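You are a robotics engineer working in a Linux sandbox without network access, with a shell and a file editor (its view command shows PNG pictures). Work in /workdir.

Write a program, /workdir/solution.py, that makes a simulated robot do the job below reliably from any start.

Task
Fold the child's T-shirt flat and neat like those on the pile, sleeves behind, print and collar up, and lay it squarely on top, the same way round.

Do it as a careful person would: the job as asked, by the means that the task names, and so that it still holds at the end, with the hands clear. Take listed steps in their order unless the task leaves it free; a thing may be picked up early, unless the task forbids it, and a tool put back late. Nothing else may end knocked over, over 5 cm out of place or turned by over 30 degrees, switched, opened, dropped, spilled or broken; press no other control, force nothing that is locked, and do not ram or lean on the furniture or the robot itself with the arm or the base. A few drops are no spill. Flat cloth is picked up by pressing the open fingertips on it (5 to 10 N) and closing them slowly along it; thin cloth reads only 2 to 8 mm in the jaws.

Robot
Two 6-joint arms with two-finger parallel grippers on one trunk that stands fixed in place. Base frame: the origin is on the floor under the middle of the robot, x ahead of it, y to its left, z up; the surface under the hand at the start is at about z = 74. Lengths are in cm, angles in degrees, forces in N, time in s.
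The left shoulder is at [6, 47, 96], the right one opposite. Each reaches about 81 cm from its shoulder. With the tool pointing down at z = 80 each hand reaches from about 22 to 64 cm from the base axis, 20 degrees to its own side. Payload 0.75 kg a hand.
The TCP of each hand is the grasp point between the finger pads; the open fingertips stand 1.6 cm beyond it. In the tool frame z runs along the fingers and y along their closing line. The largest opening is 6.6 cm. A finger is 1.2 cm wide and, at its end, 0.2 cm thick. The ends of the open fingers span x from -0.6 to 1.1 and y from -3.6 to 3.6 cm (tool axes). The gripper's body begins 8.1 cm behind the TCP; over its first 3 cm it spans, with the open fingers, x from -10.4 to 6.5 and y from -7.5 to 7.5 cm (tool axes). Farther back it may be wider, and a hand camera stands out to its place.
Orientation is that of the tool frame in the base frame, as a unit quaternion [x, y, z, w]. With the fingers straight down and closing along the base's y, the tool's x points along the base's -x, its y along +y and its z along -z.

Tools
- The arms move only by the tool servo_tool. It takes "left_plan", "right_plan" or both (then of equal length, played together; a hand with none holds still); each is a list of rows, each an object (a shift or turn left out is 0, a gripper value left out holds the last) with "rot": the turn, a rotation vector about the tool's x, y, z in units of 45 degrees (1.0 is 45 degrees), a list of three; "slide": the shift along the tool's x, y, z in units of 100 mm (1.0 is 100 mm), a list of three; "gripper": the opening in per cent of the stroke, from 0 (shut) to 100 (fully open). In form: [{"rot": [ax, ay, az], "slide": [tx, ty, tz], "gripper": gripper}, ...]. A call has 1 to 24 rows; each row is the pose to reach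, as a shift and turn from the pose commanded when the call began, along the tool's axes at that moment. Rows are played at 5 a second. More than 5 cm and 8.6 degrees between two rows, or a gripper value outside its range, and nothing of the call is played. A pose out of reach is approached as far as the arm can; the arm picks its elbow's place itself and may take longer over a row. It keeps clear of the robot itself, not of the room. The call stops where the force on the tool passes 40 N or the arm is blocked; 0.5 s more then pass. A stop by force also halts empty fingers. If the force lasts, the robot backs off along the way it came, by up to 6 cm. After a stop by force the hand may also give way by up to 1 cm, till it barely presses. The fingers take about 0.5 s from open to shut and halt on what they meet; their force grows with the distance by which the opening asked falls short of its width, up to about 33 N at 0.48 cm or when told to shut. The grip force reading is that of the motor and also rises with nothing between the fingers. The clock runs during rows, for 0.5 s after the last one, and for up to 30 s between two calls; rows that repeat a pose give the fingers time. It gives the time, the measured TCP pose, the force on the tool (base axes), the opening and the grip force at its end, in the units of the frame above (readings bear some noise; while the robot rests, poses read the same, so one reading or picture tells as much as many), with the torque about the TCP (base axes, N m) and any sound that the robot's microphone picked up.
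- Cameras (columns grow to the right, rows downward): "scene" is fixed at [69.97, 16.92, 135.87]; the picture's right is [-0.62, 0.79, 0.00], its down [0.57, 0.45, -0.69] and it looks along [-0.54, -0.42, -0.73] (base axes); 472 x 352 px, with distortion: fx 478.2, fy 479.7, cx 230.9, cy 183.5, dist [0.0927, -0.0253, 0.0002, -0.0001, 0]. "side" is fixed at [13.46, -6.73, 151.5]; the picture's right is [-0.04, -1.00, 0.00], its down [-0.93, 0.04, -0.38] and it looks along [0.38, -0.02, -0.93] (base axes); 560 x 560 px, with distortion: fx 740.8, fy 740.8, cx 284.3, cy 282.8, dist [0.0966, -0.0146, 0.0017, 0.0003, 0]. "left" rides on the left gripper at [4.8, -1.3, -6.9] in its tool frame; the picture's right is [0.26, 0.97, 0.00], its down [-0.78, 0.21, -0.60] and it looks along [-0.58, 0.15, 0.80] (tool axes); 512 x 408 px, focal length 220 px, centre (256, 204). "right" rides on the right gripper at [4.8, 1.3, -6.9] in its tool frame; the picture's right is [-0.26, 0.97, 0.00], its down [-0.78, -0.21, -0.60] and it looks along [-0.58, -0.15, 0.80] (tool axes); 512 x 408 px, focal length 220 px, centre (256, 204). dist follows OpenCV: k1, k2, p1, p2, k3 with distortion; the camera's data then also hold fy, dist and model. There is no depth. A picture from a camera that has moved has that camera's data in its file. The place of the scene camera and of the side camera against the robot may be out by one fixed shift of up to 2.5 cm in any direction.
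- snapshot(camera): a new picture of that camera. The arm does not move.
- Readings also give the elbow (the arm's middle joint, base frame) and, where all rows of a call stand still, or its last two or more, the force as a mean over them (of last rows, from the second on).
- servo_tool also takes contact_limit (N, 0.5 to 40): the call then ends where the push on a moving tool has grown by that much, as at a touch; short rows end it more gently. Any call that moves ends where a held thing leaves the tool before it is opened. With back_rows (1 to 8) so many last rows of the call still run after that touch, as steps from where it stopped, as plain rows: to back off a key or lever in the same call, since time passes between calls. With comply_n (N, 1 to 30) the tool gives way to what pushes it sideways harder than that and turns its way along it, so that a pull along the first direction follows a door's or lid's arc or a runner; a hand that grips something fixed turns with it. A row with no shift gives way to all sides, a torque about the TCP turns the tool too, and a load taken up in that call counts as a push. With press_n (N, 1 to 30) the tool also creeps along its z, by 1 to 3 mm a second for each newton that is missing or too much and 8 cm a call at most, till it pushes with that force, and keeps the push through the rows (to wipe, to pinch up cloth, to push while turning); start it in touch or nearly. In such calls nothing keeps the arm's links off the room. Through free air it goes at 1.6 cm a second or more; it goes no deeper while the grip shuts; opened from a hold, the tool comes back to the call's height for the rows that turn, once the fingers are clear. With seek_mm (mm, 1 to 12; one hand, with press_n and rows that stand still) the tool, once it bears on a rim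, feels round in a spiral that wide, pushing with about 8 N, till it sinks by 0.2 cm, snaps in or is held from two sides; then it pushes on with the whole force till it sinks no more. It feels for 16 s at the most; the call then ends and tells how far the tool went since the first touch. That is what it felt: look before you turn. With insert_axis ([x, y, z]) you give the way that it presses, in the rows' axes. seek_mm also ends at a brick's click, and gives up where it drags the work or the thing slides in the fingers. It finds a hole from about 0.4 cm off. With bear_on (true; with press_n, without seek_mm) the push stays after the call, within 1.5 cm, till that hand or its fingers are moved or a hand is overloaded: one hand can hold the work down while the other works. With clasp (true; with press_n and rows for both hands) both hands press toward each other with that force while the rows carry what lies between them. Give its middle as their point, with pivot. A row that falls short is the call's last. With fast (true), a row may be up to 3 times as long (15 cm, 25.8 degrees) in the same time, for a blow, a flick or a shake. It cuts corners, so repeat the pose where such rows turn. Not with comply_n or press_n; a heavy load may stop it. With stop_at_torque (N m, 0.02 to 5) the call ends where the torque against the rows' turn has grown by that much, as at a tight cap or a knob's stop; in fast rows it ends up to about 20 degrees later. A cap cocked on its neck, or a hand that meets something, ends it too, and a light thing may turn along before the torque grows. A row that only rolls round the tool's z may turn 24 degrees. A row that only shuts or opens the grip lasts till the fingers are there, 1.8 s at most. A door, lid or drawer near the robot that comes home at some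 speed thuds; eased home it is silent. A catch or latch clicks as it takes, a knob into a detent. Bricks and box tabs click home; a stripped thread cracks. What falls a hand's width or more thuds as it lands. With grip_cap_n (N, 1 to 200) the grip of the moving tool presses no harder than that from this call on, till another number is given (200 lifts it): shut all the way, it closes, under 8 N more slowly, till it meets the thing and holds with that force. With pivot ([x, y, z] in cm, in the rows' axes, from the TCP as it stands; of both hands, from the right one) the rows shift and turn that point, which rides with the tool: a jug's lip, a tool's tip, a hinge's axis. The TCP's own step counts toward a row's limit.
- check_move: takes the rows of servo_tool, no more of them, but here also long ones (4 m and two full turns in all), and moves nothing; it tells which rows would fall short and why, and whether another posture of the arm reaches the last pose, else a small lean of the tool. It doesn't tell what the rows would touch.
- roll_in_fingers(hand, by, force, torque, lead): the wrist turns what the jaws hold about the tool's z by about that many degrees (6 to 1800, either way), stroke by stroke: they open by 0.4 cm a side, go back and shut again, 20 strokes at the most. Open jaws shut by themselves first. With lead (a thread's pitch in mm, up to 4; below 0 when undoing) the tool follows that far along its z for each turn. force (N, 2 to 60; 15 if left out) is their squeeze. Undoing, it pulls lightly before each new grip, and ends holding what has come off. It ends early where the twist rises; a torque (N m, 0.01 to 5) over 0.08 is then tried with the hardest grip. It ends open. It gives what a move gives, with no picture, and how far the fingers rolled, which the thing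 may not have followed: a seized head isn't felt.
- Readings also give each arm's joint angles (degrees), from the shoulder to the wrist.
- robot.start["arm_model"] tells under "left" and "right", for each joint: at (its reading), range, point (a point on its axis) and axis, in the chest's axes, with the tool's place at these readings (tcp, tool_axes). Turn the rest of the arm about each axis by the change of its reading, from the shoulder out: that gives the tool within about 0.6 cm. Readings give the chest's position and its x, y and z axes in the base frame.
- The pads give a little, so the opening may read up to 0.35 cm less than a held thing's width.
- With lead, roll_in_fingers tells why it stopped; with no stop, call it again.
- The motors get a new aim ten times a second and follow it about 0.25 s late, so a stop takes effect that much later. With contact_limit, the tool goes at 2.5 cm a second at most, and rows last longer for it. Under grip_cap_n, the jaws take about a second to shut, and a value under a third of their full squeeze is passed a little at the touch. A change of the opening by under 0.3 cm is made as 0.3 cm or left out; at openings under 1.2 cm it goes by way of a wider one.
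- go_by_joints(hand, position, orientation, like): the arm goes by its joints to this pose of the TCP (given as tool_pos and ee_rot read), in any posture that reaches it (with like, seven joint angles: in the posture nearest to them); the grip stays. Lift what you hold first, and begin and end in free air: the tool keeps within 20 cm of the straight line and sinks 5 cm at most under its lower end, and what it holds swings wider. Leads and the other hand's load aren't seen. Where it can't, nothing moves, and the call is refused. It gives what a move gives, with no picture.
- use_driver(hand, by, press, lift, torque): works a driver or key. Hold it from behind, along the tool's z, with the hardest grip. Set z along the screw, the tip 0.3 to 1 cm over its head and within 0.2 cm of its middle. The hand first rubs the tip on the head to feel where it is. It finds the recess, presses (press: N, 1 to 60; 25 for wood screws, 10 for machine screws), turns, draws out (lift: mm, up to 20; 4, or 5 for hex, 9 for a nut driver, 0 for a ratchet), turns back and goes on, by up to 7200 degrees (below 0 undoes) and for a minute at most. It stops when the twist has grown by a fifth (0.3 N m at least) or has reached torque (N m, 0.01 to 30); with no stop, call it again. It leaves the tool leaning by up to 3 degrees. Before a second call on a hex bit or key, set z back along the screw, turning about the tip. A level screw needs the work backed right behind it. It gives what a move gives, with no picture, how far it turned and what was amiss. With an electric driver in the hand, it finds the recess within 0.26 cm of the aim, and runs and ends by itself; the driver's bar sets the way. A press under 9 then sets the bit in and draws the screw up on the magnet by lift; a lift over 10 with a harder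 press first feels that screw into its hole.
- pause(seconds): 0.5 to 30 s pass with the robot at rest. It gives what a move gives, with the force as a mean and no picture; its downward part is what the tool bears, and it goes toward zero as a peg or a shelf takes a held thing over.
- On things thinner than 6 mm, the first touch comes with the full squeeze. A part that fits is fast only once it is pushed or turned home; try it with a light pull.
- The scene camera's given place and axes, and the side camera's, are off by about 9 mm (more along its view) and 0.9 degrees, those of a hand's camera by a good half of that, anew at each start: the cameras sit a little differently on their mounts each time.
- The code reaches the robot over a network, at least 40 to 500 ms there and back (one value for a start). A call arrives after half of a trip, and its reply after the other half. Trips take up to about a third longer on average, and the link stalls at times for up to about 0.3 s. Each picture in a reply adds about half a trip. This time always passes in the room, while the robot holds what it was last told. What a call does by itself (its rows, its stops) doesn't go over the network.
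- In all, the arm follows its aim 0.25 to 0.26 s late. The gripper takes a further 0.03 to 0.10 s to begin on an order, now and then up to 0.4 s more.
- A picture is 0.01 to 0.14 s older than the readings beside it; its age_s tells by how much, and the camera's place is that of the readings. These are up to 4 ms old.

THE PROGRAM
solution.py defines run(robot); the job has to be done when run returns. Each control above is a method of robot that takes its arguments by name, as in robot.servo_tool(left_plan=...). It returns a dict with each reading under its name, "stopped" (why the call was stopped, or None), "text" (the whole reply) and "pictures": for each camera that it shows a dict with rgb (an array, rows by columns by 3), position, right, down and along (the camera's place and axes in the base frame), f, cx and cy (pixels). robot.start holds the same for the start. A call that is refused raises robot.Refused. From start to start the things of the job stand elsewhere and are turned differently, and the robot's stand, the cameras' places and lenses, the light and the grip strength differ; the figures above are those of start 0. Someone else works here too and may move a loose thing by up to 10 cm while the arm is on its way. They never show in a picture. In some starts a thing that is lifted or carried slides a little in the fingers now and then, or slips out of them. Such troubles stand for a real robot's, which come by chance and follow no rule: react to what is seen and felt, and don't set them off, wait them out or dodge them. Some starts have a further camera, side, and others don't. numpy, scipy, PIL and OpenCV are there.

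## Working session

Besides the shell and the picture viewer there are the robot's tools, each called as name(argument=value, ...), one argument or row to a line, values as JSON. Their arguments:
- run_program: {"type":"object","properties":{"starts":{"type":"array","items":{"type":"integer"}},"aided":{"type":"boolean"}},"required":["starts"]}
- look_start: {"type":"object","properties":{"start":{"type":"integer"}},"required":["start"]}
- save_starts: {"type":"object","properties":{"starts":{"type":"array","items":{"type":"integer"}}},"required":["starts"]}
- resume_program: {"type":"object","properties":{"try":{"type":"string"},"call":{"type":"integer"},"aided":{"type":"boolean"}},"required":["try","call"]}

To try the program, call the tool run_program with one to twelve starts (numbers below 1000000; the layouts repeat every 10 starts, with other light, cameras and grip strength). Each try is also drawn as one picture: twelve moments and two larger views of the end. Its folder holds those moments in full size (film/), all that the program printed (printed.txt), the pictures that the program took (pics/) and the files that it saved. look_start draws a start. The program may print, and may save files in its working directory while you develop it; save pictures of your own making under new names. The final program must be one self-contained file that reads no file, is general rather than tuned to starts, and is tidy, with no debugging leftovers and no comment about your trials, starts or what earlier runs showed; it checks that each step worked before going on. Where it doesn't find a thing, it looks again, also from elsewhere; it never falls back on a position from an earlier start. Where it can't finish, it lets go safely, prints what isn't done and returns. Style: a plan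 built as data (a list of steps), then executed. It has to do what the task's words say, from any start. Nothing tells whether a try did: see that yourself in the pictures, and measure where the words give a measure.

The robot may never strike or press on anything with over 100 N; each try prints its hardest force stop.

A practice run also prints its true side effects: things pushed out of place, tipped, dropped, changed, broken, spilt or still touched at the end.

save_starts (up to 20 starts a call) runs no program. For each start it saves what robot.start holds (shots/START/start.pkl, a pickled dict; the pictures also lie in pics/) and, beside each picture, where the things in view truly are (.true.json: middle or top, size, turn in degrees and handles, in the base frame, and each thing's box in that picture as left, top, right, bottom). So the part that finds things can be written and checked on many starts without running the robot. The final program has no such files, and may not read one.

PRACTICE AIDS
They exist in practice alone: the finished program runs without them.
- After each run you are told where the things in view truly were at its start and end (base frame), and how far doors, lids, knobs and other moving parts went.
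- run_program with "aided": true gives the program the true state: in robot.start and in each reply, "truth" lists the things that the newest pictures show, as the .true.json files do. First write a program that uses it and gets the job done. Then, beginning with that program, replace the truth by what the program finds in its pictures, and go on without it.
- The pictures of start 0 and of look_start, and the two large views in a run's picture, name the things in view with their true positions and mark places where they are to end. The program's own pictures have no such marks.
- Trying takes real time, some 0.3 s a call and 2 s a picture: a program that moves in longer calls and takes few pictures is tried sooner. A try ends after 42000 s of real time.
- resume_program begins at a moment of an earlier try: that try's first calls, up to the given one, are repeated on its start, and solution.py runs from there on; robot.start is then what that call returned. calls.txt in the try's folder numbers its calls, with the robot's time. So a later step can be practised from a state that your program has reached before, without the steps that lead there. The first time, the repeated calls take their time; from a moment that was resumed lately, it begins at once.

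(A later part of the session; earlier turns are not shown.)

View /workdir/v/starts0.png

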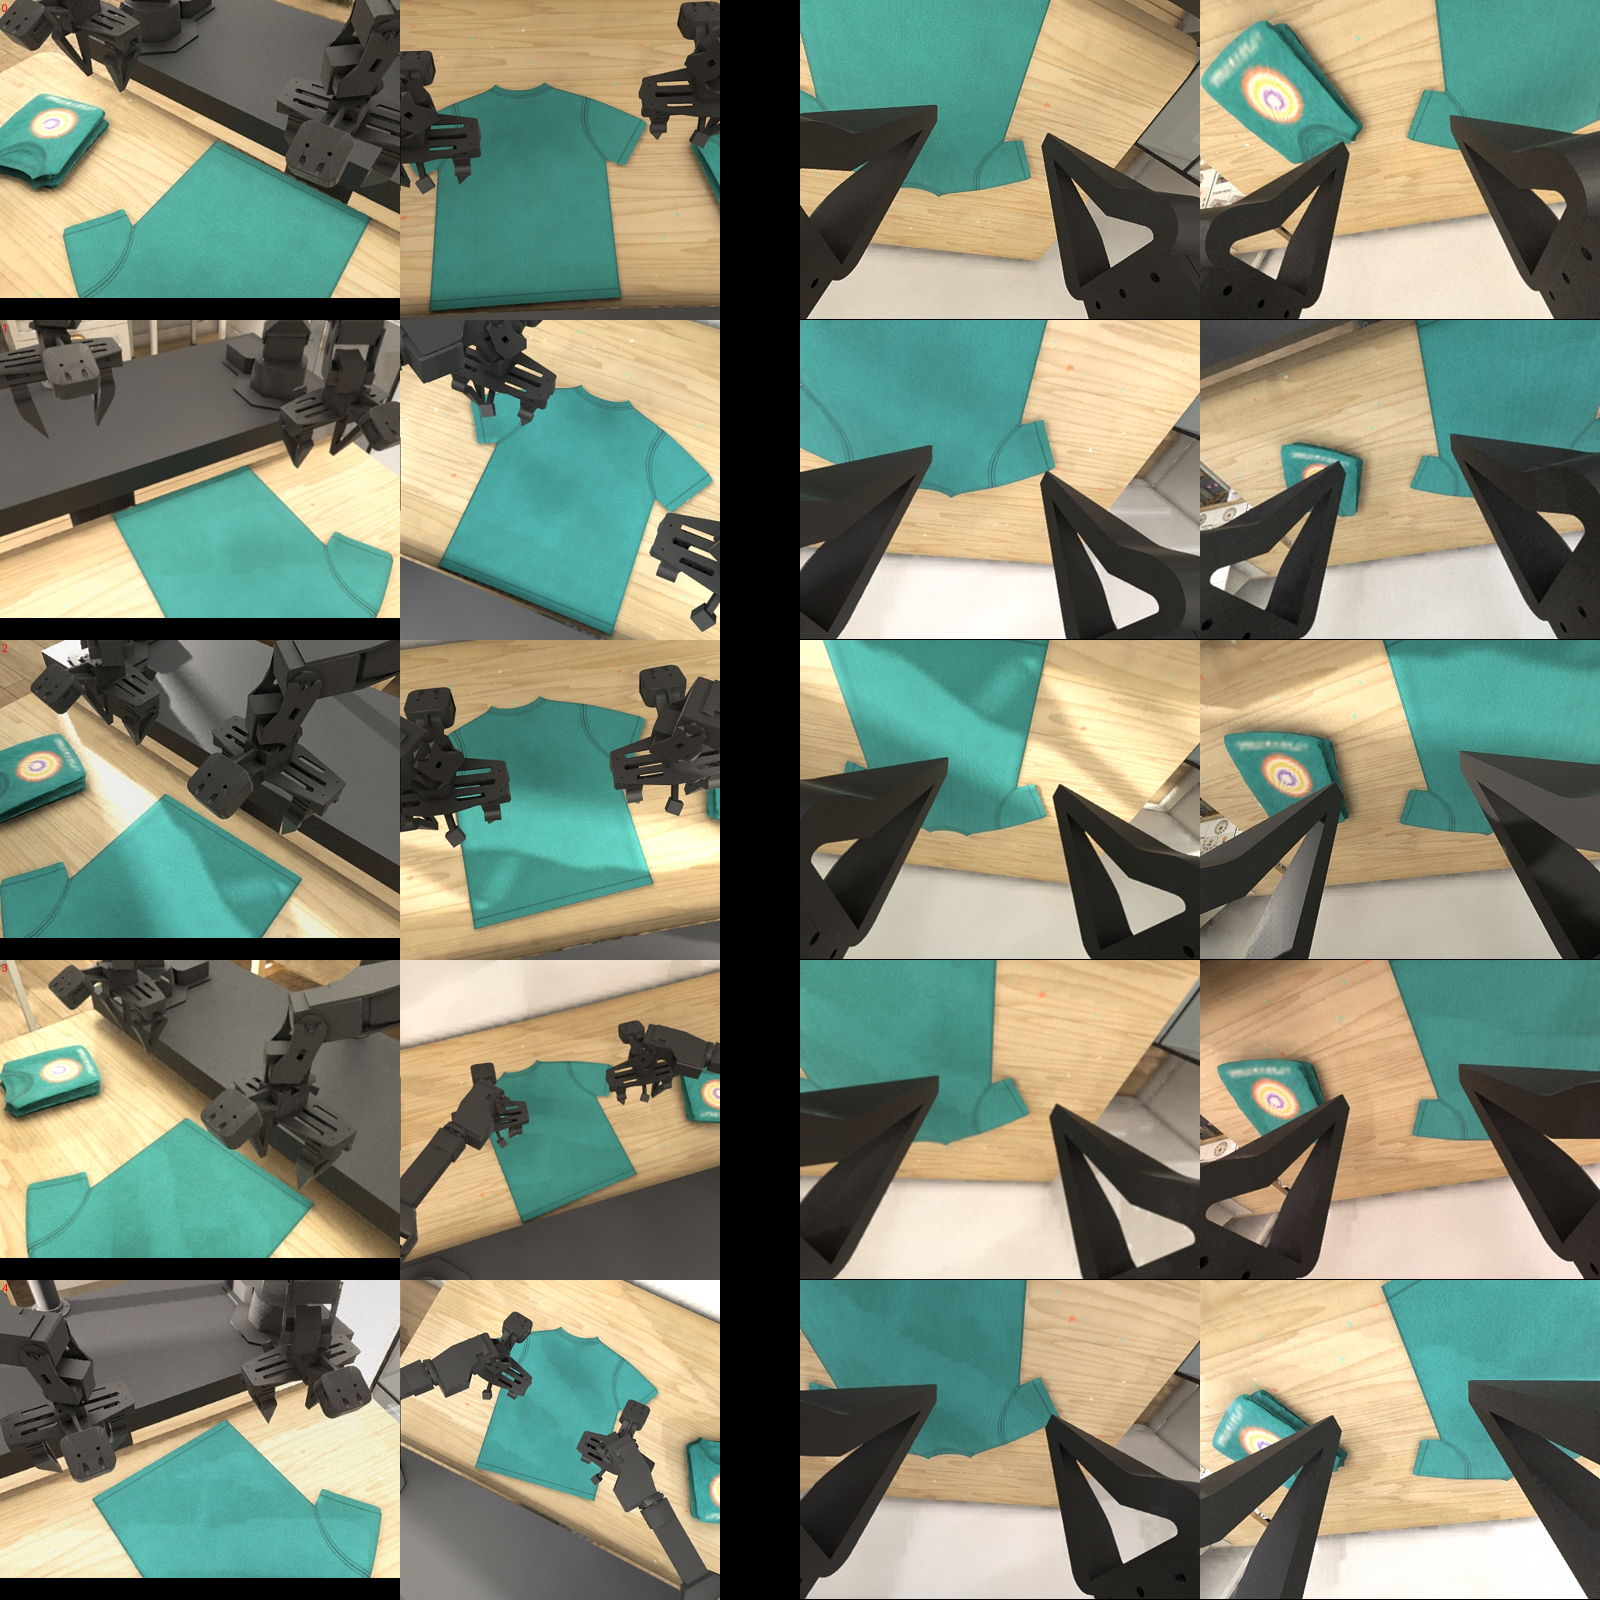

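View /workdir/v/starts1.png

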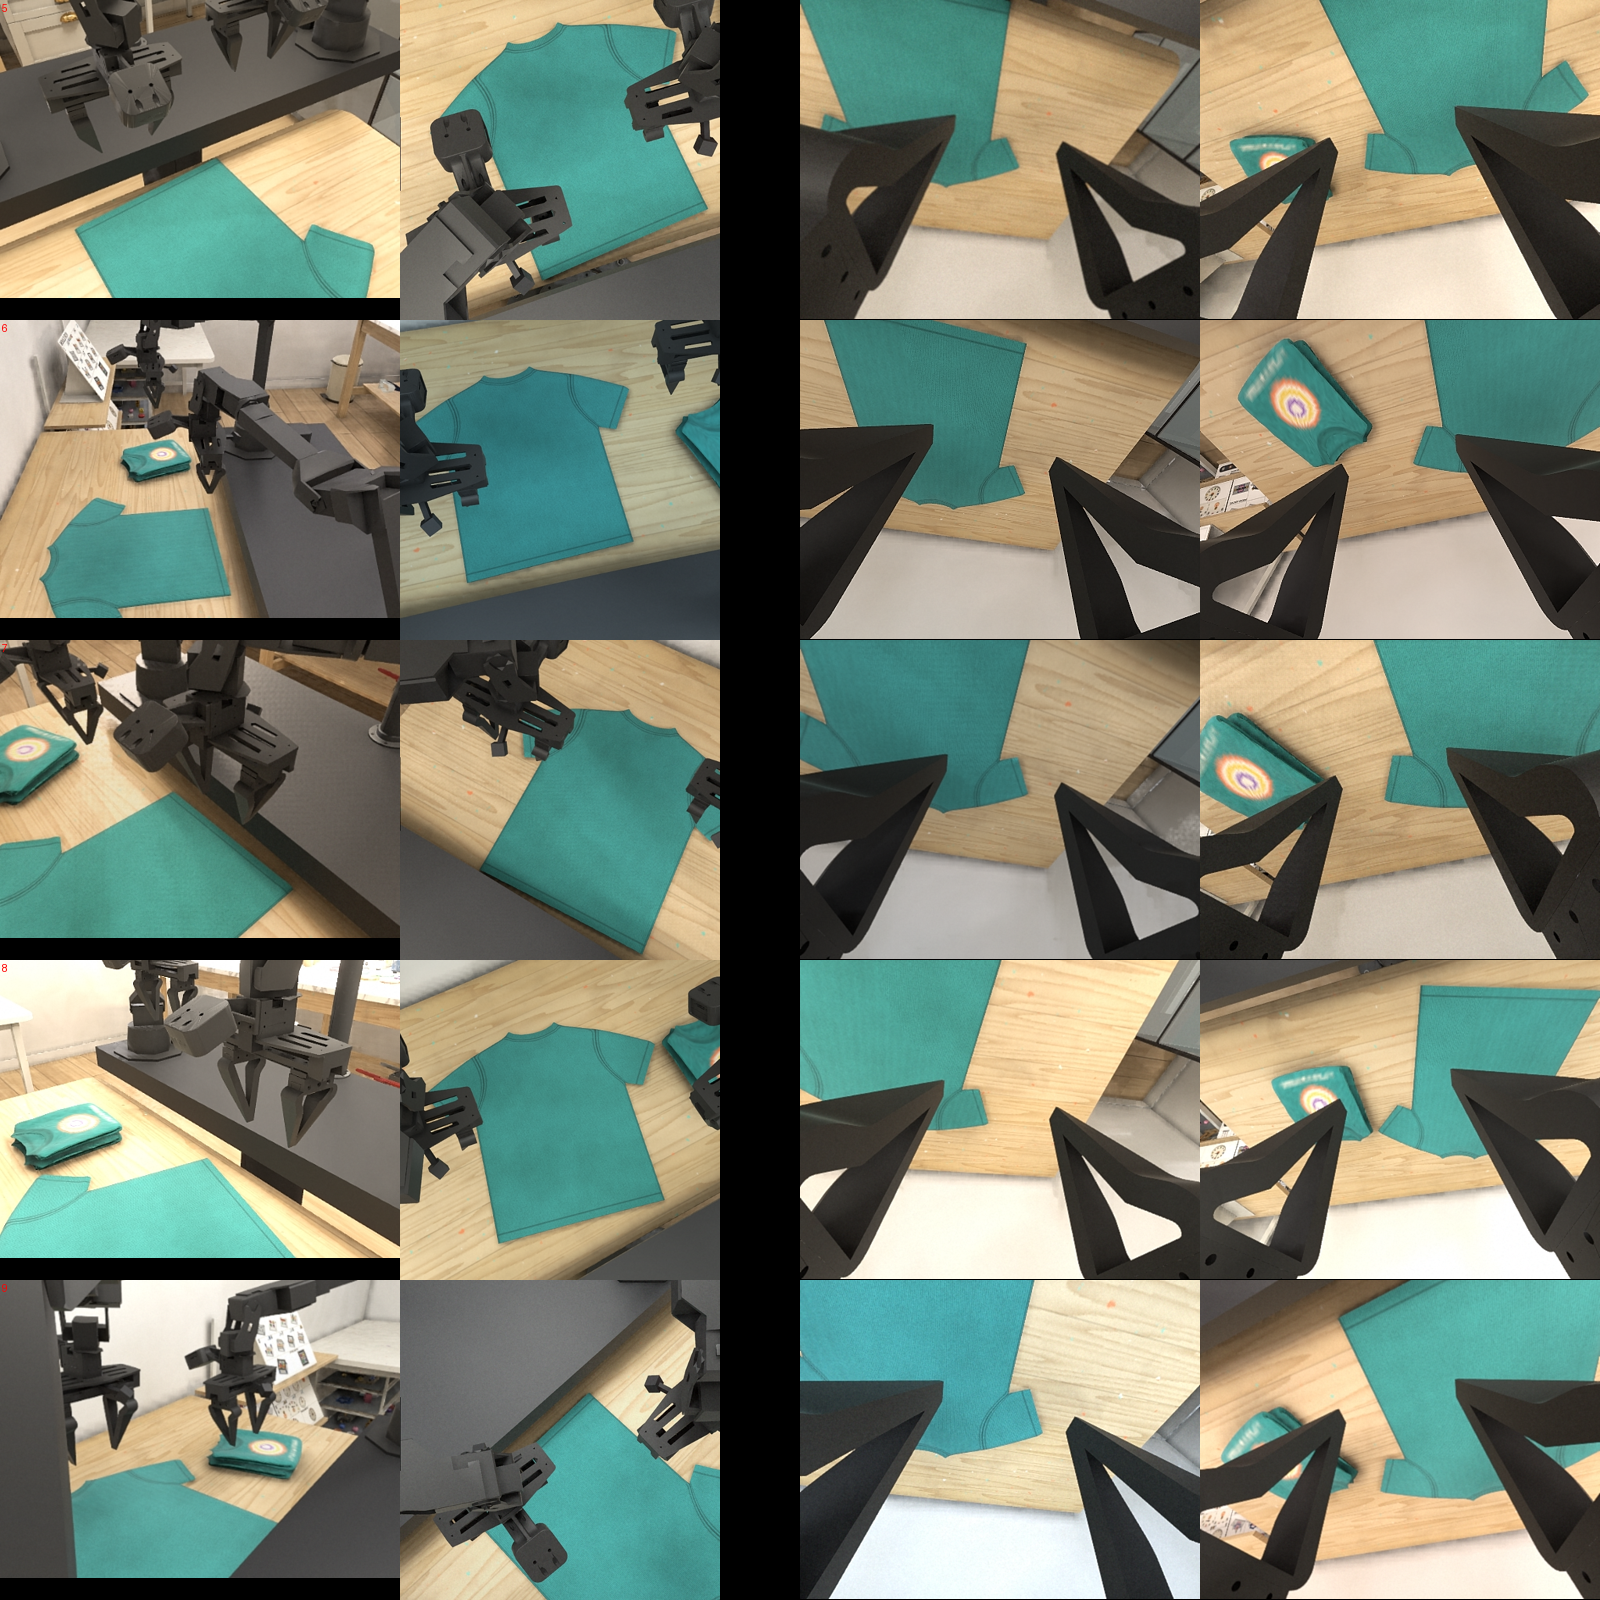

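```bash
mkdir -p /workdir/dev && cd /workdir/dev && cat > lib0.py <<'EOF'
import numpy as np, time, json, pickle
from scipy.spatial.transform import Rotation as Rot, Slerp
from PIL import Image

HANDS = ("left", "right")
DOWN = Rot.from_quat([0, 1, 0, 0])
def A(*v): return np.array(v, float)
def orient(yaw=0, tilt=0, toward=0):
    """fingers down, turned by yaw about the vertical, then leaning so that they point toward a heading"""
    t = np.radians(toward)
    return Rot.from_rotvec(np.radians(tilt) * A(np.sin(t), -np.cos(t), 0)) * Rot.from_euler("z", yaw, degrees=True) * DOWN

class Rig:
    def __init__(s, robot):
        s.r = robot; s.last = robot.start; s.n = 0
        s.cmd = {h: s.pose(h) for h in HANDS}
        s.grip = {h: 100.0 for h in HANDS}
    def pose(s, h):
        return np.array(s.last[h + "_tool_pos"], float), Rot.from_quat(s.last[h + "_ee_rot"])
    def log(s, tag):
        L = s.last
        out = f"[{s.n}] {tag} t={L.get('time_s')} stop={L.get('stopped')}"
        for h in HANDS:
            p, R = s.pose(h); c, C = s.cmd[h]
            out += f"\n    {h[0]} p={np.round(p,2)} e={np.round(p-c,2)} re={np.round(np.degrees((R*C.inv()).as_rotvec()),1)} F={L[h+'_force']} w={L[h+'_grip_width']} g={L[h+'_grasp_force']}"
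        print(out)
    def play(s, paths, tag="", **kw):
        n = max(len(v) for v in paths.values())
        for k in range(0, n, 24):
            plans = {}
            for h, path in paths.items():
                path = list(path) + [path[-1]] * (n - len(path))
                p0, R0 = s.cmd[h]
                plans[h + "_plan"] = [dict(slide=(R0.inv().apply(p - p0) / 10).tolist(), rot=((R0.inv() * R).as_rotvec(degrees=True) / 45).tolist(), gripper=float(g)) for p, R, g in path[k:k + 24]]
                end = path[k:k + 24][-1]
                s.cmd[h] = (end[0], end[1]); s.grip[h] = end[2]
            t0 = time.time()
            s.last = s.r.servo_tool(**plans, **kw); s.n += 1
            s.log(tag + f" real={time.time()-t0:.1f}")
            if s.last["stopped"]:
                for h in paths: s.cmd[h] = s.pose(h)
                return False
        return True
    def line(s, h, p=None, R=None, g=None, step=3.0, n=None, frm=None):
        p0, R0, g0 = frm if frm else (*s.cmd[h], s.grip[h])
        p = p0 if p is None else np.array(p, float); R = R0 if R is None else R; g = g0 if g is None else g
        rv = (R * R0.inv()).as_rotvec()
        m = max(1, int(np.ceil(np.linalg.norm(p - p0) / step)), int(np.ceil(np.degrees(np.linalg.norm(rv)) / 8)), n or 1)
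        return [(p0 + (p - p0) * t, Rot.from_rotvec(rv * t) * R0, g0 + (g - g0) * t) for t in np.linspace(0, 1, m + 1)[1:]]
    def go(s, h, p=None, R=None, g=None, step=3.0, n=None, tag="go", **kw):
        return s.play({h: s.line(h, p, R, g, step, n)}, tag, **kw)
    def snap(s, cam):
        r = s.r.snapshot(camera=cam); s.n += 1
        return r
EOF
cat > e1.py <<'EOF'
def run(robot):
    g = Rig(robot)
    print([m for m in dir(robot) if not m.startswith('_')])
    g.go("left", [35, 35, 100], orient(0))
    print(g.last["text"]); print(list(g.last), list(g.last["pictures"]))
    g.go("right", [44, -45, 98], orient(0))
    r = g.snap("right"); print(r["text"]); print(list(r))
    g.go("right", [26, -13, 82], orient(0))
    g.go("right", [26, -13, 73], step=0.6, contact_limit=5, tag="touch")
    print(g.last["text"])
    g.go("right", n=5, press_n=7, tag="press")
    print(g.last["text"])
    g.snap("side")
    g.go("right", g=0, n=12, press_n=7, tag="pinch")
    print(g.last["text"])
    g.snap("side"); g.snap("right")
    g.go("right", [26, -13, 85], step=1.5, tag="lift")
    g.snap("side"); g.snap("scene")
    g.go("right", [28, -5, 95], step=1.5, tag="lift")
    g.snap("side"); g.snap("scene")
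    g.go("right", [26, -13, 78], step=1.5, tag="back")
    g.go("right", g=100, n=3)
    g.go("right", [30, -30, 95])
    r = g.snap("side"); print(r.get("truth"))
EOF
cat lib0.py e1.py > ../solution.py
```

```text
(no output)
```

run_program(
  starts=[0],
  aided=true,
)

```text
start 0: the program ran to its end; ended at 27 s after 20 calls; force stops 0; side effects: none; picture: runs/002_start0/film.png
truly, at the start (base frame, cm): teal class t-shirt middle [42.6, -0.9, 74.2], its own corners (two of the hem, then the upper outer ends) [[20.0, -18.2, 74.2], [19.0, 15.1, 74.2], [53.3, 24.7, 74.3], [54.8, -25.8, 74.3]], the middle of its top edge [62.9, -0.3, 74.2], 100% lying open; folded class t-shirt middle [41.8, -45.9, 77.1], turned -74.0 degrees; folded class t-shirt middle [42.8, -44.7, 75.0], turned -77.0 degrees
truly, at the end (base frame, cm): teal class t-shirt middle [40.9, -4.4, 74.2], its own corners (two of the hem, then the upper outer ends) [[21.9, -25.5, 74.2], [16.5, 6.7, 71.5], [47.0, 22.5, 74.2], [56.7, -26.6, 74.1]], the middle of its top edge [60.8, -0.3, 74.2], 100% lying open; folded class t-shirt middle [41.8, -45.9, 77.1], turned -74.0 degrees; folded class t-shirt middle [42.8, -44.7, 75.0], turned -77.0 degrees
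.69, -0.45, 0.71]
left_torque: [0.06, 0.15, 0.01]
left_grip_width: 6.59
left_grasp_force: 0.0
left_joint angles: [22.1, -7.2, 0.0, 110.7, 0.5, 76.7, 22.1]
left_elbow: [8.01, 46.22, 126.5]
right_tool_pos: [26.62, -12.44, 76.45]
right_ee_rot: [0.004, 1.0, 0.01, 0.01]
right_force: [1.7, 2.3, 4.2]
right_mean force: [-0.11, -0.15, 4.45]
right_torque: [-0.27, 0.14, 0.06]
right_grip_width: 0.0
right_grasp_force: 25.2
right_joint angles: [59.3, 29.8, 0.0, 109.4, -0.5, 39.4, 60.1]
right_elbow: [16.21, -29.7, 119.11]
right joints allow a turn about the tool's z of: [110.0, -230.0]
chest position: [-0.01, 0.0, 96.01]
chest axes: [[1.0, 0.0, 0.0], [0.0, 1.0, 0.0], [0.0, 0.0, 1.0]]
[11] lift real=8.5 t=16.6 stop=None
    l p=[34.91 35.05 99.54] e=[-0.09  0.05 -0.46] re=[-0.5  0.3  0.1] F=[0.7, -0.1, 0.6] w=6.59 g=0.0
    r p=[ 26.23 -13.04  80.14] e=[ 0.23 -0.04 -4.86] re=[ 0.1  0.1 -0.1] F=[3.9, 6.0, -7.5] w=0.0 g=24.4
[14] lift real=6.1 t=19.4 stop=None
    l p=[34.91 35.05 99.54] e=[-0.09  0.05 -0.46] re=[-0.5  0.3  0.1] F=[0.7, 0.9, 0.0] w=6.59 g=0.1
    r p=[28.06 -5.14 90.87] e=[ 0.06 -0.14 -4.13] re=[ 0.6 -0.3  0. ] F=[-5.9, -11.8, -2.6] w=0.0 g=25.0
[17] back real=16.2 t=23.0 stop=None
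    l p=[34.92 35.05 99.55] e=[-0.08  0.05 -0.45] re=[-0.5  0.2  0.1] F=[-0.5, 0.0, 0.3] w=6.59 g=0.1
    r p=[ 26.76 -11.34  75.64] e=[ 0.76  1.66 -2.36] re=[ 2.7 -1.5  0.2] F=[-0.1, 0.9, 30.4] w=0.0 g=24.6
[18] go real=38.6 t=24.8 stop=None
    l p=[34.92 35.05 99.55] e=[-0.08  0.05 -0.45] re=[-0.5  0.2  0.1] F=[0.3, 0.7, 0.6] w=6.59 g=0.1
    r p=[ 26.65 -10.37  76.  ] e=[ 0.65  2.63 -2.  ] re=[ 4.5 -2.2  0.7] F=[-1.1, 2.2, 25.7] w=6.45 g=0.0
[19] go real=41.5 t=27.2 stop=None
    l p=[34.93 35.04 99.55] e=[-0.07  0.04 -0.45] re=[-0.5  0.2  0.1] F=[-0.6, -0.4, -0.3] w=6.59 g=0.1
    r p=[ 30.21 -29.64  90.28] e=[ 0.21  0.36 -4.72] re=[ 0.6 -0.   0. ] F=[8.3, 5.8, -3.2] w=6.59 g=0.1
[{'name': 'teal class t-shirt', 'centre': [40.9, -4.4, 74.2], 'corners': [[16.5, 6.7, 71.5], [21.9, -25.5, 74.2], [56.7, -26.6, 74.1], [47.0, 22.5, 74.2]], 'top_z': 74.9, 'own_corners': [[21.9, -25.5, 74.2], [16.5, 6.7, 71.5], [47.0, 22.5, 74.2], [56.7, -26.6, 74.1]], 'lies_open': 1.0, 'neck': [60.8, -0.3, 74.2]}, {'name': 'folded class t-shirt', 'centre': [41.8, -45.9, 77.1], 'size': [18.9, 22.9, 2.1], 'yaw': -74.0, 'tilt': 0, 'foot_top_z': [76.1, 78.2]}, {'name': 'folded class t-shirt', 'centre': [42.8, -44.7, 75.0], 'size': [18.9, 22.9, 2.1], 'yaw': -77.0, 'tilt': 0, 'foot_top_z': [73.8, 76.2]}]
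```

```bash
cd /workdir/runs/002_start0; ls . pics film; head -c 7000 printed.txt; cat calls.txt | cut -c1-200
```

```text
.:
calls.txt
film
film.png
pics
printed.txt
solution.py

film:
00_0s.png
01_8s.png
02_8s.png
03_15s.png
04_15s.png
05_17s.png
06_17s.png
07_20s.png
08_20s.png
09_25s.png
10_25s.png
11_27s.png

pics:
000_left.json
000_left.png
000_right.json
000_right.png
000_scene.json
000_scene.png
000_side.json
000_side.png
003_right.json
003_right.png
008_side.json
008_side.png
011_side.json
011_side.png
012_right.json
012_right.png
014_side.json
014_side.png
015_scene.json
015_scene.png
017_side.json
017_side.png
018_scene.json
018_scene.png
023_side.json
023_side.png
['Refused', 'start']
[1] go real=6.1 t=2.4 stop=None
    l p=[34.97 35.04 99.54] e=[-0.03  0.04 -0.46] re=[-0.3  0.5  0.2] F=[8.8, -3.5, 2.0] w=6.59 g=0.1
    r p=[ 40.26 -25.78  99.65] e=[0.01 0.01 0.01] re=[0. 0. 0.] F=[-3.2, -2.0, -1.6] w=6.59 g=0.1
time_s: 2.4
left_tool_pos: [34.97, 35.04, 99.54]
left_ee_rot: [-0.002, 1.0, -0.003, -0.004]
left_force: [8.8, -3.5, 2.0]
left_torque: [0.21, 0.27, 0.01]
left_grip_width: 6.59
left_grasp_force: 0.1
left_joint angles: [22.2, -7.0, 0.0, 110.5, 0.5, 76.8, 22.2]
left_elbow: [8.09, 46.1, 126.51]
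right_tool_pos: [40.26, -25.78, 99.65]
right_ee_rot: [-0.002, 1.0, -0.004, -0.006]
right_force: [-3.2, -2.0, -1.6]
right_torque: [0.06, -0.21, 0.01]
right_grip_width: 6.59
right_grasp_force: 0.1
right_joint angles: [31.8, 9.9, 0.0, 89.5, -0.1, 81.5, 31.6]
right_elbow: [15.4, -41.22, 124.49]
left joints allow a turn about the tool's z of: [190.0, -150.0]
chest position: [-0.01, 0.0, 96.01]
chest axes: [[1.0, 0.0, 0.0], [0.0, 1.0, 0.0], [0.0, 0.0, 1.0]]
['stopped', 'text', 'time_s', 'left_tool_pos', 'left_ee_rot', 'left_force', 'left_torque', 'left_grip_width', 'left_grasp_force', 'left_joint angles', 'left_elbow', 'right_tool_pos', 'right_ee_rot', 'right_force', 'right_torque', 'right_grip_width', 'right_grasp_force', 'right_joint angles', 'right_elbow', "left joints allow a turn about the tool's z of", 'chest position', 'chest axes', 'truth', 'pictures'] []
[2] go real=5.3 t=4.5 stop=None
    l p=[34.93 35.04 99.55] e=[-0.07  0.04 -0.45] re=[-0.3  0.3  0.1] F=[8.6, -3.9, 0.5] w=6.59 g=0.1
    r p=[ 43.84 -45.03  97.88] e=[-0.16 -0.03 -0.12] re=[ 0.3  0.2 -0.2] F=[7.0, 0.0, 3.4] w=6.59 g=0.1
taken
['stopped', 'text', 'taken', 'truth', 'pictures']
[4] go real=8.5 t=8.1 stop=None
    l p=[34.9  35.06 99.55] e=[-0.1   0.06 -0.45] re=[-0.3  0.3  0.1] F=[8.0, -3.0, 0.9] w=6.59 g=0.1
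    r p=[ 26.15 -13.24  82.18] e=[ 0.15 -0.24  0.18] re=[-0.3 -0.3  0. ] F=[-4.9, -8.8, 2.8] w=6.59 g=0.1
[5] touch real=4.1 t=9.8 stop=stopped in row 5 (right hand): the force on the tool changed by as much as was asked; the commanded pose now lies on the row's line, as far along as the tool got
    l p=[34.89 35.06 99.54] e=[-0.11  0.06 -0.46] re=[-0.3  0.3  0.1] F=[1.5, -0.2, 0.6] w=6.59 g=0.0
    r p=[ 26.24 -13.01  80.3 ] e=[ 0.24 -0.01  7.3 ] re=[-0.1 -0.5 -0.2] F=[1.2, 1.5, -6.1] w=6.59 g=0.0
time_s: 9.8
left_tool_pos: [34.89, 35.06, 99.54]
left_ee_rot: [-0.001, 1.0, -0.003, -0.003]
left_force: [1.5, -0.2, 0.6]
left_torque: [0.1, 0.28, -0.03]
left_grip_width: 6.59
left_grasp_force: 0.0
left_joint angles: [22.1, -7.2, 0.0, 110.7, 0.5, 76.7, 22.1]
left_elbow: [8.01, 46.22, 126.5]
right_tool_pos: [26.24, -13.01, 80.3]
right_ee_rot: [0.002, 1.0, -0.001, 0.004]
right_force: [1.2, 1.5, -6.1]
right_torque: [0.21, -0.22, 0.03]
right_grip_width: 6.59
right_grasp_force: 0.0
right_joint angles: [59.4, 24.2, 0.0, 109.3, -0.5, 46.5, 59.9]
right_elbow: [14.99, -31.69, 120.9]
right joints allow a turn about the tool's z of: [110.0, -230.0]
chest position: [-0.01, 0.0, 96.01]
chest axes: [[1.0, 0.0, 0.0], [0.0, 1.0, 0.0], [0.0, 0.0, 1.0]]
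stopped in row 5 (right hand): the force on the tool changed by as much as was asked; the commanded pose now lies on the row's line, as far along as the tool got
[6] press real=3.8 t=11.4 stop=None
    l p=[34.9  35.06 99.54] e=[-0.1   0.06 -0.46] re=[-0.5  0.3  0.1] F=[1.1, 0.2, 0.0] w=6.59 g=0.1
    r p=[ 26.47 -12.66  79.72] e=[ 0.23  0.35 -0.58] re=[ 0.9 -0.6  0. ] F=[-0.7, -1.3, 4.7] w=6.59 g=0.1
time_s: 11.4
left_tool_pos: [34.9, 35.06, 99.54]
left_ee_rot: [-0.001, 1.0, -0.004, -0.003]
left_force: [1.1, 0.2, 0.0]
left_mean force: [0.87, -0.09, 0.95]
left_torque: [0.09, 0.22, 0.04]
left_grip_width: 6.59
left_grasp_force: 0.1
left_joint angles: [22.1, -7.2, 0.0, 110.7, 0.5, 76.7, 22.1]
left_elbow: [8.01, 46.22, 126.5]
right_tool_pos: [26.47, -12.66, 79.72]
right_ee_rot: [0.002, 1.0, 0.007, 0.009]
right_force: [-0.7, -1.3, 4.7]
right_mean force: [-0.92, -0.64, 1.75]
right_torque: [-0.31, 0.09, 0.05]
right_grip_width: 6.59
right_grasp_force: 0.1
right_joint angles: [59.4, 25.0, 0.0, 109.3, -0.5, 44.5, 59.9]
right_elbow: [15.21, -31.41, 120.69]
right joints allow a turn about the tool's z of: [110.0, -230.0]
chest position: [-0.01, 0.0, 96.01]
chest axes: [[1.0, 0.0, 0.0], [0.0, 1.0, 0.0], [0.0, 0.0, 1.0]]
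[8] pinch real=9.4 t=14.8 stop=None
    l p=[34.91 35.06 99.54] e=[-0.09  0.06 -0.46] re=[-0.5  0.3  0.1] F=[0.6, -0.3, 1.3] w=6.59 g=0.0
    r p=[ 26.62 -12.44  76.45] e=[ 0.38  0.57 -3.85] re=[ 1.3 -0.7 -0.2] F=[1.7, 2.3, 4.2] w=0.0 g=25.2
time_s: 14.8
left_tool_pos: [34.91, 35.06, 99.54]
left_ee_rot: [-0.001, 1.0, -0.004, -0.003]
left_force: [0.6, -0.3, 1.3]
left_mean force: [0.69, -0.45, 0.71]
left_torque: [0.06, 0.15, 0.01]
left_grip_width: 6.59
left_grasp_force: 0.0
left_joint angles: [22.1, -7.2, 0.0, 110.7, 0.5, 76.7, 22.1]
left_elbow: [8.01, 46.22, 126.5]
right_tool_pos: [26.62, -12.44, 76.45]
right_ee_rot: [0.004, 1.0, 0.01, 0.01]
right_force: [1.7, 2.3, 4.2]
right_mean force: [-0.11, -0.15, 4.45]
right_torque: [-0.27, 0.14, 0.06]
right_grip_width: 0.0
right_grasp_force: 25.2
right_joint angles: [59.3, 29.8, 0.0, 109.4, -0.5, 39.4, 60.1]
right_elbow: [16.21, -29.7, 119.11]
right joints allow a turn about the tool's z of: [110.0, -230.0]
chest position: [-0.01, 0.0, 96.01]
chest axes: [[1.0, 0.0, 0.0], [0.0, 1.0, 0.0], [0.0, 0.0, 1.0]]
[11] lift real=8.5 t=16.6 stop=None
    l p=[34.91 35.05 99.54] e=[-0.09  0.05 -0.46] re=[-0.5  0.3  0.1] F=[0.7, -0.1, 0.6] w=6.59 g=0.0
    r p=[ 26.23 -13.04  80.14] e=[ 0.23 -0.04 -4.86] re=[ 0.1  0.1 -0.1] F=[3.9, 6.0, -7.5] w=0.0 g=24.4
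[14] lift real=6.1 t=19.4 stop=None
    l p=[34.91 35.05 99.54] e=[-0.09  0.05 -0.46] re=[-0.5  0.3  0.1] F=[0.7, 0.9, 0.0] w=6.59 g=0.1
    r p=[28.06 -5.14 90.87] e=[ 0.06 -0.14 -4.13] re=[ 0.6 -0.3  0. ] F=[-5.9, -11.8, -2.6] w=0.0 g=25.0
[17] back real=16.2 t=23.0 stop=None
    l p=[34.92 35.05 99.55] e=[-0.08  0.05 -0.45] re=[-0.5  0.2  0.1] F=[-0.5, 0.0, 0.3] w=6.59 g=0.1
    r p=[ 26.76 -11.34  75.64] e=[ 0.76  1.66 -2.36] re=[ 2.7 -1.5  0.2] F=[-0.1, 0.9, 30.4] w=0.0 g=24.6
[18] go real=38.6 t=24.8 stop=None
    l p=[34.92 35.05 99.55] e=[-0.08  0.05 -0.45] re=[-0.5  0.2  0.1] F=[0.3, 0.7, 0.6] w=6.59 g=0.1
    r p=[ 26.65 -10.37  76.  ] e=[ 0.65  2.63 -2.  ] re=[ 4.5 -2.2  0.7] F=[-1.1, 2.2, 25.7] w=6.45 g=0.0
[19] go real=41.5 t=27.2 stop=None
    l p=[34.93 35.04 99.55] e=[-0.07  0.04 -0.45] re=[-0.5  0.2  0.1] F=[-0.6, -0.4, -0.3] w=6.59 g=0.1
    r p=[ 30.21 -29.64  90.28] e=[ 0.21  0.36 -4.72] re=[ 0.6 -0.   0. ] F=[8.3, 5.8, -3.2] w=6.59 g=0.1
[{'name': 'teal class t-shirt', 'centre': [40.9, -4.4, 74.2], 'corners': [[16.5, 6.7, 71.5], [21.9, -25.5, 74.2], [56.7, -26.6, 74.1], [47.0, 22.5, 74.2]], 'top_z': 74.9, 'own_corners': [[21.9, -25.5, 74.2], [16.5, 6.7, 71.5], [47.0, 22.5, 74.2], [56.7, -26.6, 74.1]], 'lies_open': 1.0, 'neck': [60.8, -0.3, 74.2]}, {'name': 'folded class t-shirt', 'centre': [41.8, -45.9, 77.1], 'size': [18.9, 22.9, 2.11 2.4 s servo_tool
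2 4.5 s servo_tool
3 4.7 s snapshot
4 8.1 s servo_tool
5 9.8 s servo_tool
6 11.4 s servo_tool
7 11.6 s snapshot
8 14.8 s servo_tool
9 15.0 s snapshot
10 15.1 s snapshot
11 16.6 s servo_tool
12 16.7 s snapshot
13 16.9 s snapshot
14 19.4 s servo_tool
15 19.5 s snapshot
16 19.7 s snapshot
17 23.0 s servo_tool
18 24.8 s servo_tool
19 27.2 s servo_tool
20 27.3 s snapshot
```

View /workdir/runs/002_start0/film.png

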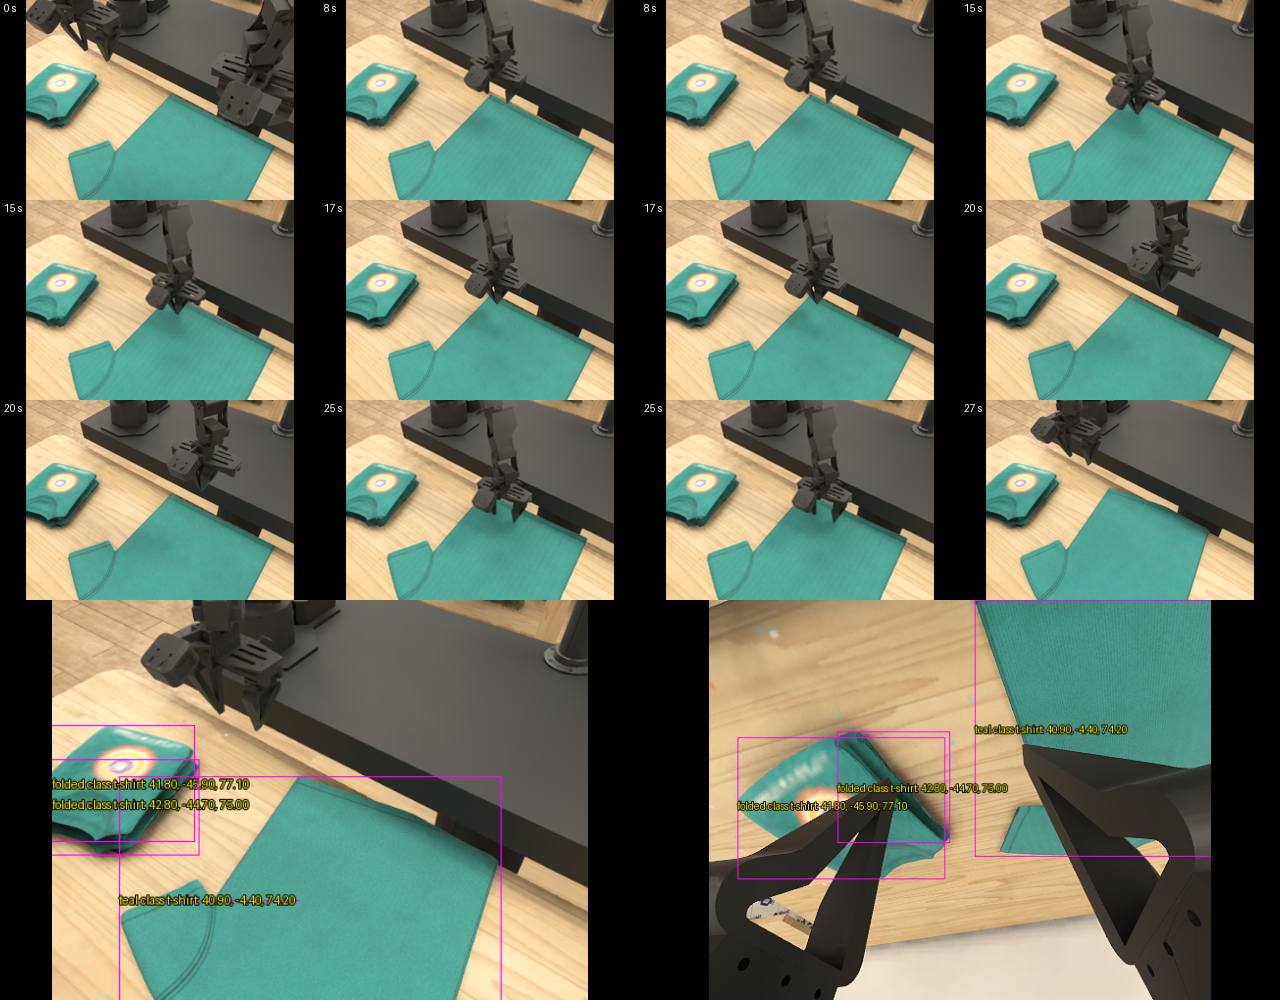

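```bash
cd /workdir; which gcc g++ cc clang; cat > dev/m.py <<'EOF'
import sys
from PIL import Image, ImageDraw
# usage: m.py out cols size files...
out, cols, size = sys.argv[1], int(sys.argv[2]), int(sys.argv[3]); fs = sys.argv[4:]
ims=[]
for f in fs:
    im = Image.open(f).convert('RGB'); k = size/max(im.size); ims.append(im.resize((int(im.width*k), int(im.height*k)), Image.LANCZOS))
rows = (len(fs)+cols-1)//cols
hs=[max(i.height for i in ims[r*cols:(r+1)*cols]) for r in range(rows)]
W = Image.new('RGB', (cols*size, sum(hs)))
for i, (f,im) in enumerate(zip(fs,ims)):
    x,y=(i%cols)*size, sum(hs[:i//cols])
    W.paste(im, (x,y)); ImageDraw.Draw(W).text((x+3,y+3), f.split('/')[-1], fill='red')
W.save(out)
EOF
python3 dev/m.py v/a.png 2 800 runs/002_start0/pics/003_right.png runs/002_start0/pics/012_right.png shots/6/pics/000_right.png shots/8/pics/000_scene.png
```

```text
which: no gcc in (/usr/local/sbin:/usr/local/bin:/usr/sbin:/usr/bin:/sbin:/bin)
which: no g++ in (/usr/local/sbin:/usr/local/bin:/usr/sbin:/usr/bin:/sbin:/bin)
which: no cc in (/usr/local/sbin:/usr/local/bin:/usr/sbin:/usr/bin:/sbin:/bin)
which: no clang in (/usr/local/sbin:/usr/local/bin:/usr/sbin:/usr/bin:/sbin:/bin)
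```

View /workdir/v/a.png

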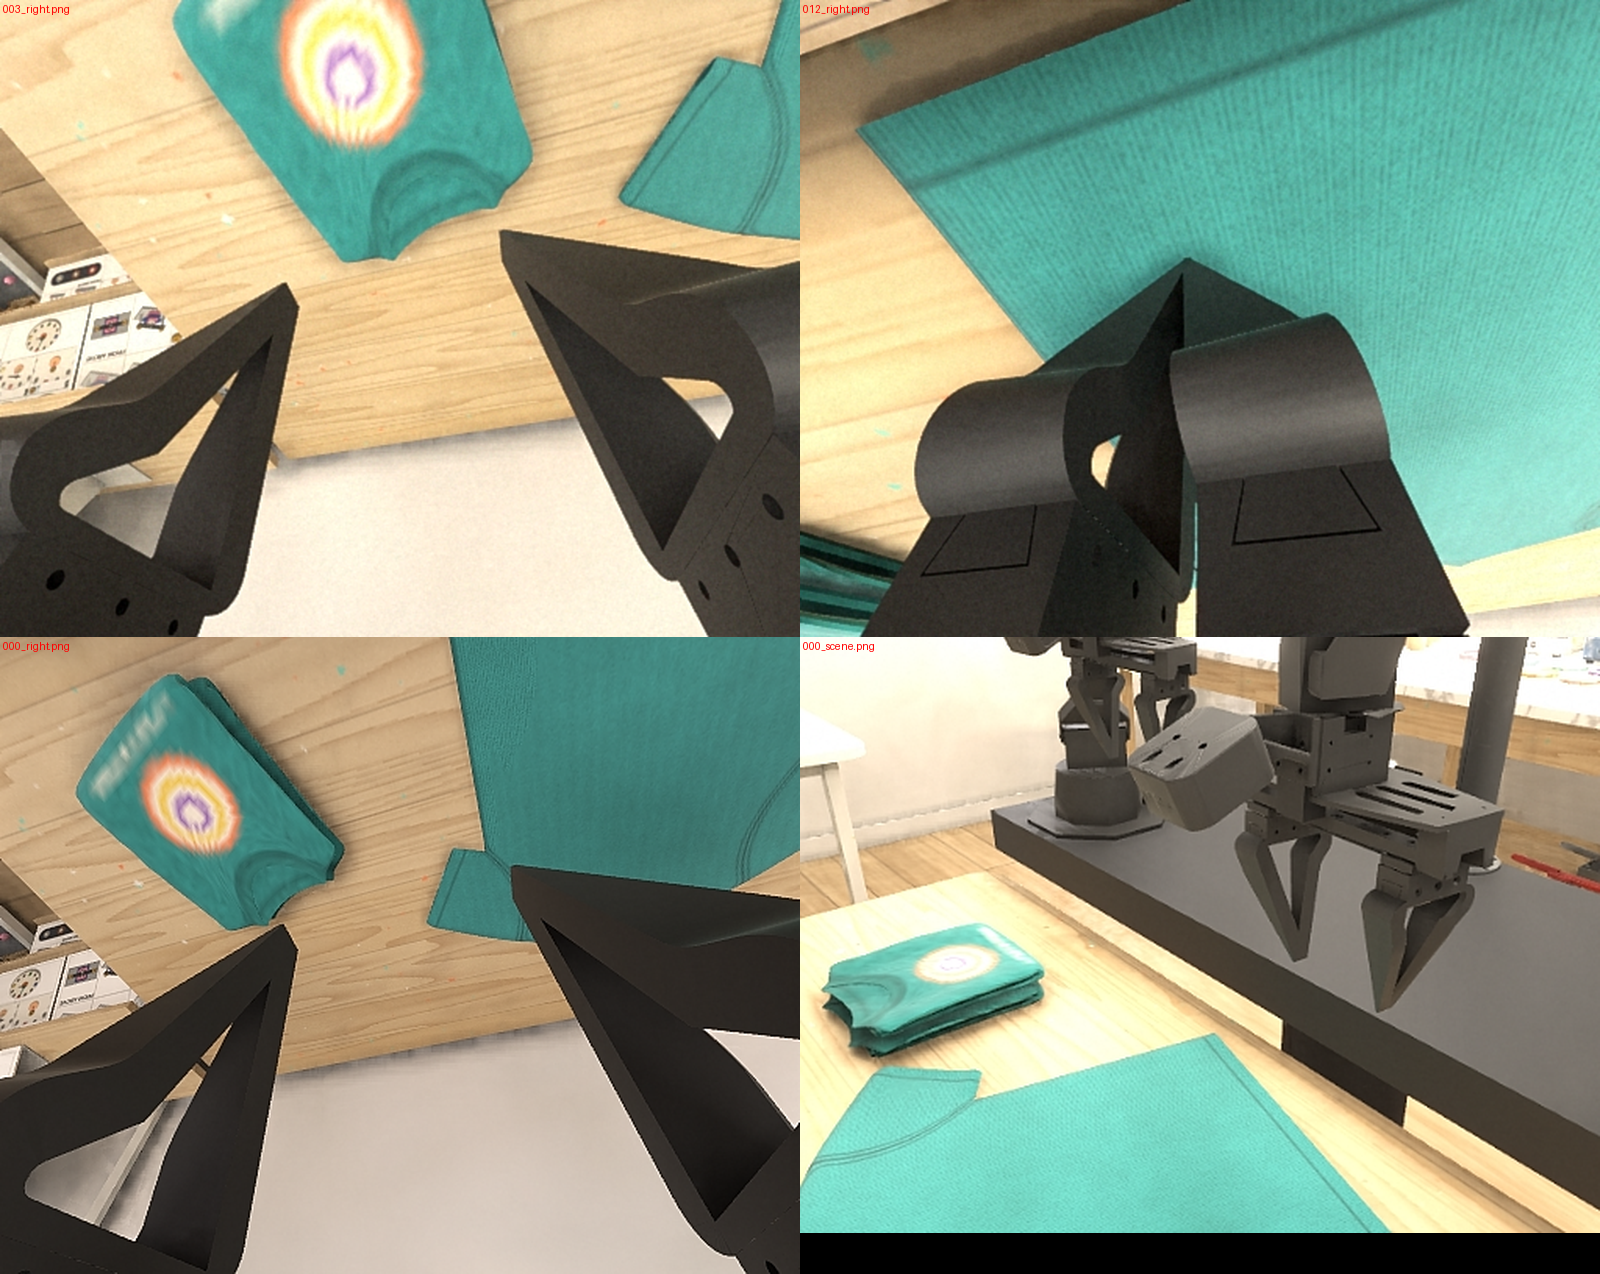

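```bash
cd /workdir/dev && cat >> lib0.py <<'EOF'
    def resync(s, h):
        """after a pressing call: the command has crept along the tool's z"""
        p, R = s.pose(h); c, C = s.cmd[h]; z = C.apply([0, 0, 1])
        s.cmd[h] = (c + z * ((p[2] - 0.5 - c[2]) / z[2]), C)
    def pinch(s, spots, force=7, rows=8, opening=100):
        """spots: hand -> (xy of the fingertips, R)"""
        tcp = {h: A(*xy, 74.3) - R.apply([0, 0, 1.6]) for h, (xy, R) in spots.items()}
        paths = {}
        for h, (xy, R) in spots.items():
            a = s.line(h, tcp[h] + A(0, 0, 3), R, opening, step=4)
            paths[h] = a + s.line(h, tcp[h], R, step=0.8, frm=a[-1])
        s.play(paths, "down")
        s.play({h: s.line(h, n=4) for h in spots}, "press", press_n=force)
        s.play({h: s.line(h, g=0, n=rows) for h in spots}, "close", press_n=force)
        for h in spots: s.resync(h)
def shirt_frame(truth):
    t = [x for x in truth if 'own_corners' in x][0]
    c = np.array(t['own_corners'])[:, :2]; hem = (c[0] + c[1]) / 2
    u = np.array(t['neck'][:2]) - hem; u /= np.linalg.norm(u); v = A(-u[1], u[0])
    return hem, u, v
def show(r):
    for t in r.get('truth', []):
        if 'own_corners' in t or 'teal' in t['name']: print("   TRUTH", {k: v for k, v in t.items() if k not in ('box', 'name')})
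EOF
cat > e2.py <<'EOF'
def run(robot):
    g = Rig(robot)
    hem, u, v = shirt_frame(robot.start["truth"]); P = lambda a, b: hem + a * u + b * v
    if abs(hem[1] + 1.5) < 1:      # corner pinch, fold over
        print(robot.check_move(right_plan=[dict(slide=[-5, 0, 0])])["text"])
        g.go("left", [40, 22, 92], orient(90), step=4.5)
        g.pinch({"right": (P(5, -13), orient(90))})
        g.snap("right"); g.snap("left")
        g.go("right", [*P(5, -11), 84], step=1.5, tag="lift")
        show(g.snap("side")); g.snap("left"); g.snap("right")
        g.go("right", [*P(7, -5), 95], step=2, tag="lift")
        show(g.snap("side")); g.snap("left"); g.snap("right")
        g.go("right", [*P(10, 3), 79], step=3, tag="over")
        g.go("right", g=100, n=2)
        g.go("right", [30, -25, 92], step=4.5)
        show(g.snap("side")); g.snap("left")
    elif abs(hem[1] - 14.3) < 1:   # pinch the middle and turn
        g.pinch({"left": (P(22, 0), orient(0))})
        g.snap("left"); g.snap("right"); show(g.snap("side"))
        p = g.cmd["left"][0] + A(0, 0, 1.2)
        g.go("left", p, n=2)
        g.go("left", p + A(3, 0, 0), orient(45), n=8, tag="turn")
        g.snap("left"); g.snap("right"); show(g.snap("side"))
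        g.go("left", p + A(3, 0, 0), orient(90), n=8, tag="turn")
        g.snap("left"); g.snap("right"); show(g.snap("side"))
        g.go("left", g=100, n=2)
        g.go("left", [35, 35, 95], step=4.5)
        show(g.snap("side")); g.snap("right")
    else:                          # one-hand side fold
        g.go("right", [35, -12, 92], orient(-90), step=4.5)
        g.pinch({"left": (P(22, 14.5), orient(90))})
        g.snap("left"); g.snap("right"); show(g.snap("side"))
        g.go("left", [*P(22, 12), 81], step=1, tag="lift")
        g.snap("left"); g.snap("right"); show(g.snap("side"))
        g.go("left", [*P(22, 8), 82], step=1, tag="lift")
        g.snap("left"); g.snap("right"); show(g.snap("side"))
        g.go("left", [*P(22, 3), 78], step=1.5, tag="lift")
        g.snap("left"); g.snap("right"); show(g.snap("side"))
        g.go("left", g=100, n=2)
        g.go("left", [35, 35, 100], step=4.5)
        show(g.snap("side")); g.snap("right")
EOF
cat lib0.py e2.py > ../solution.py
```

```text
(no output)
```

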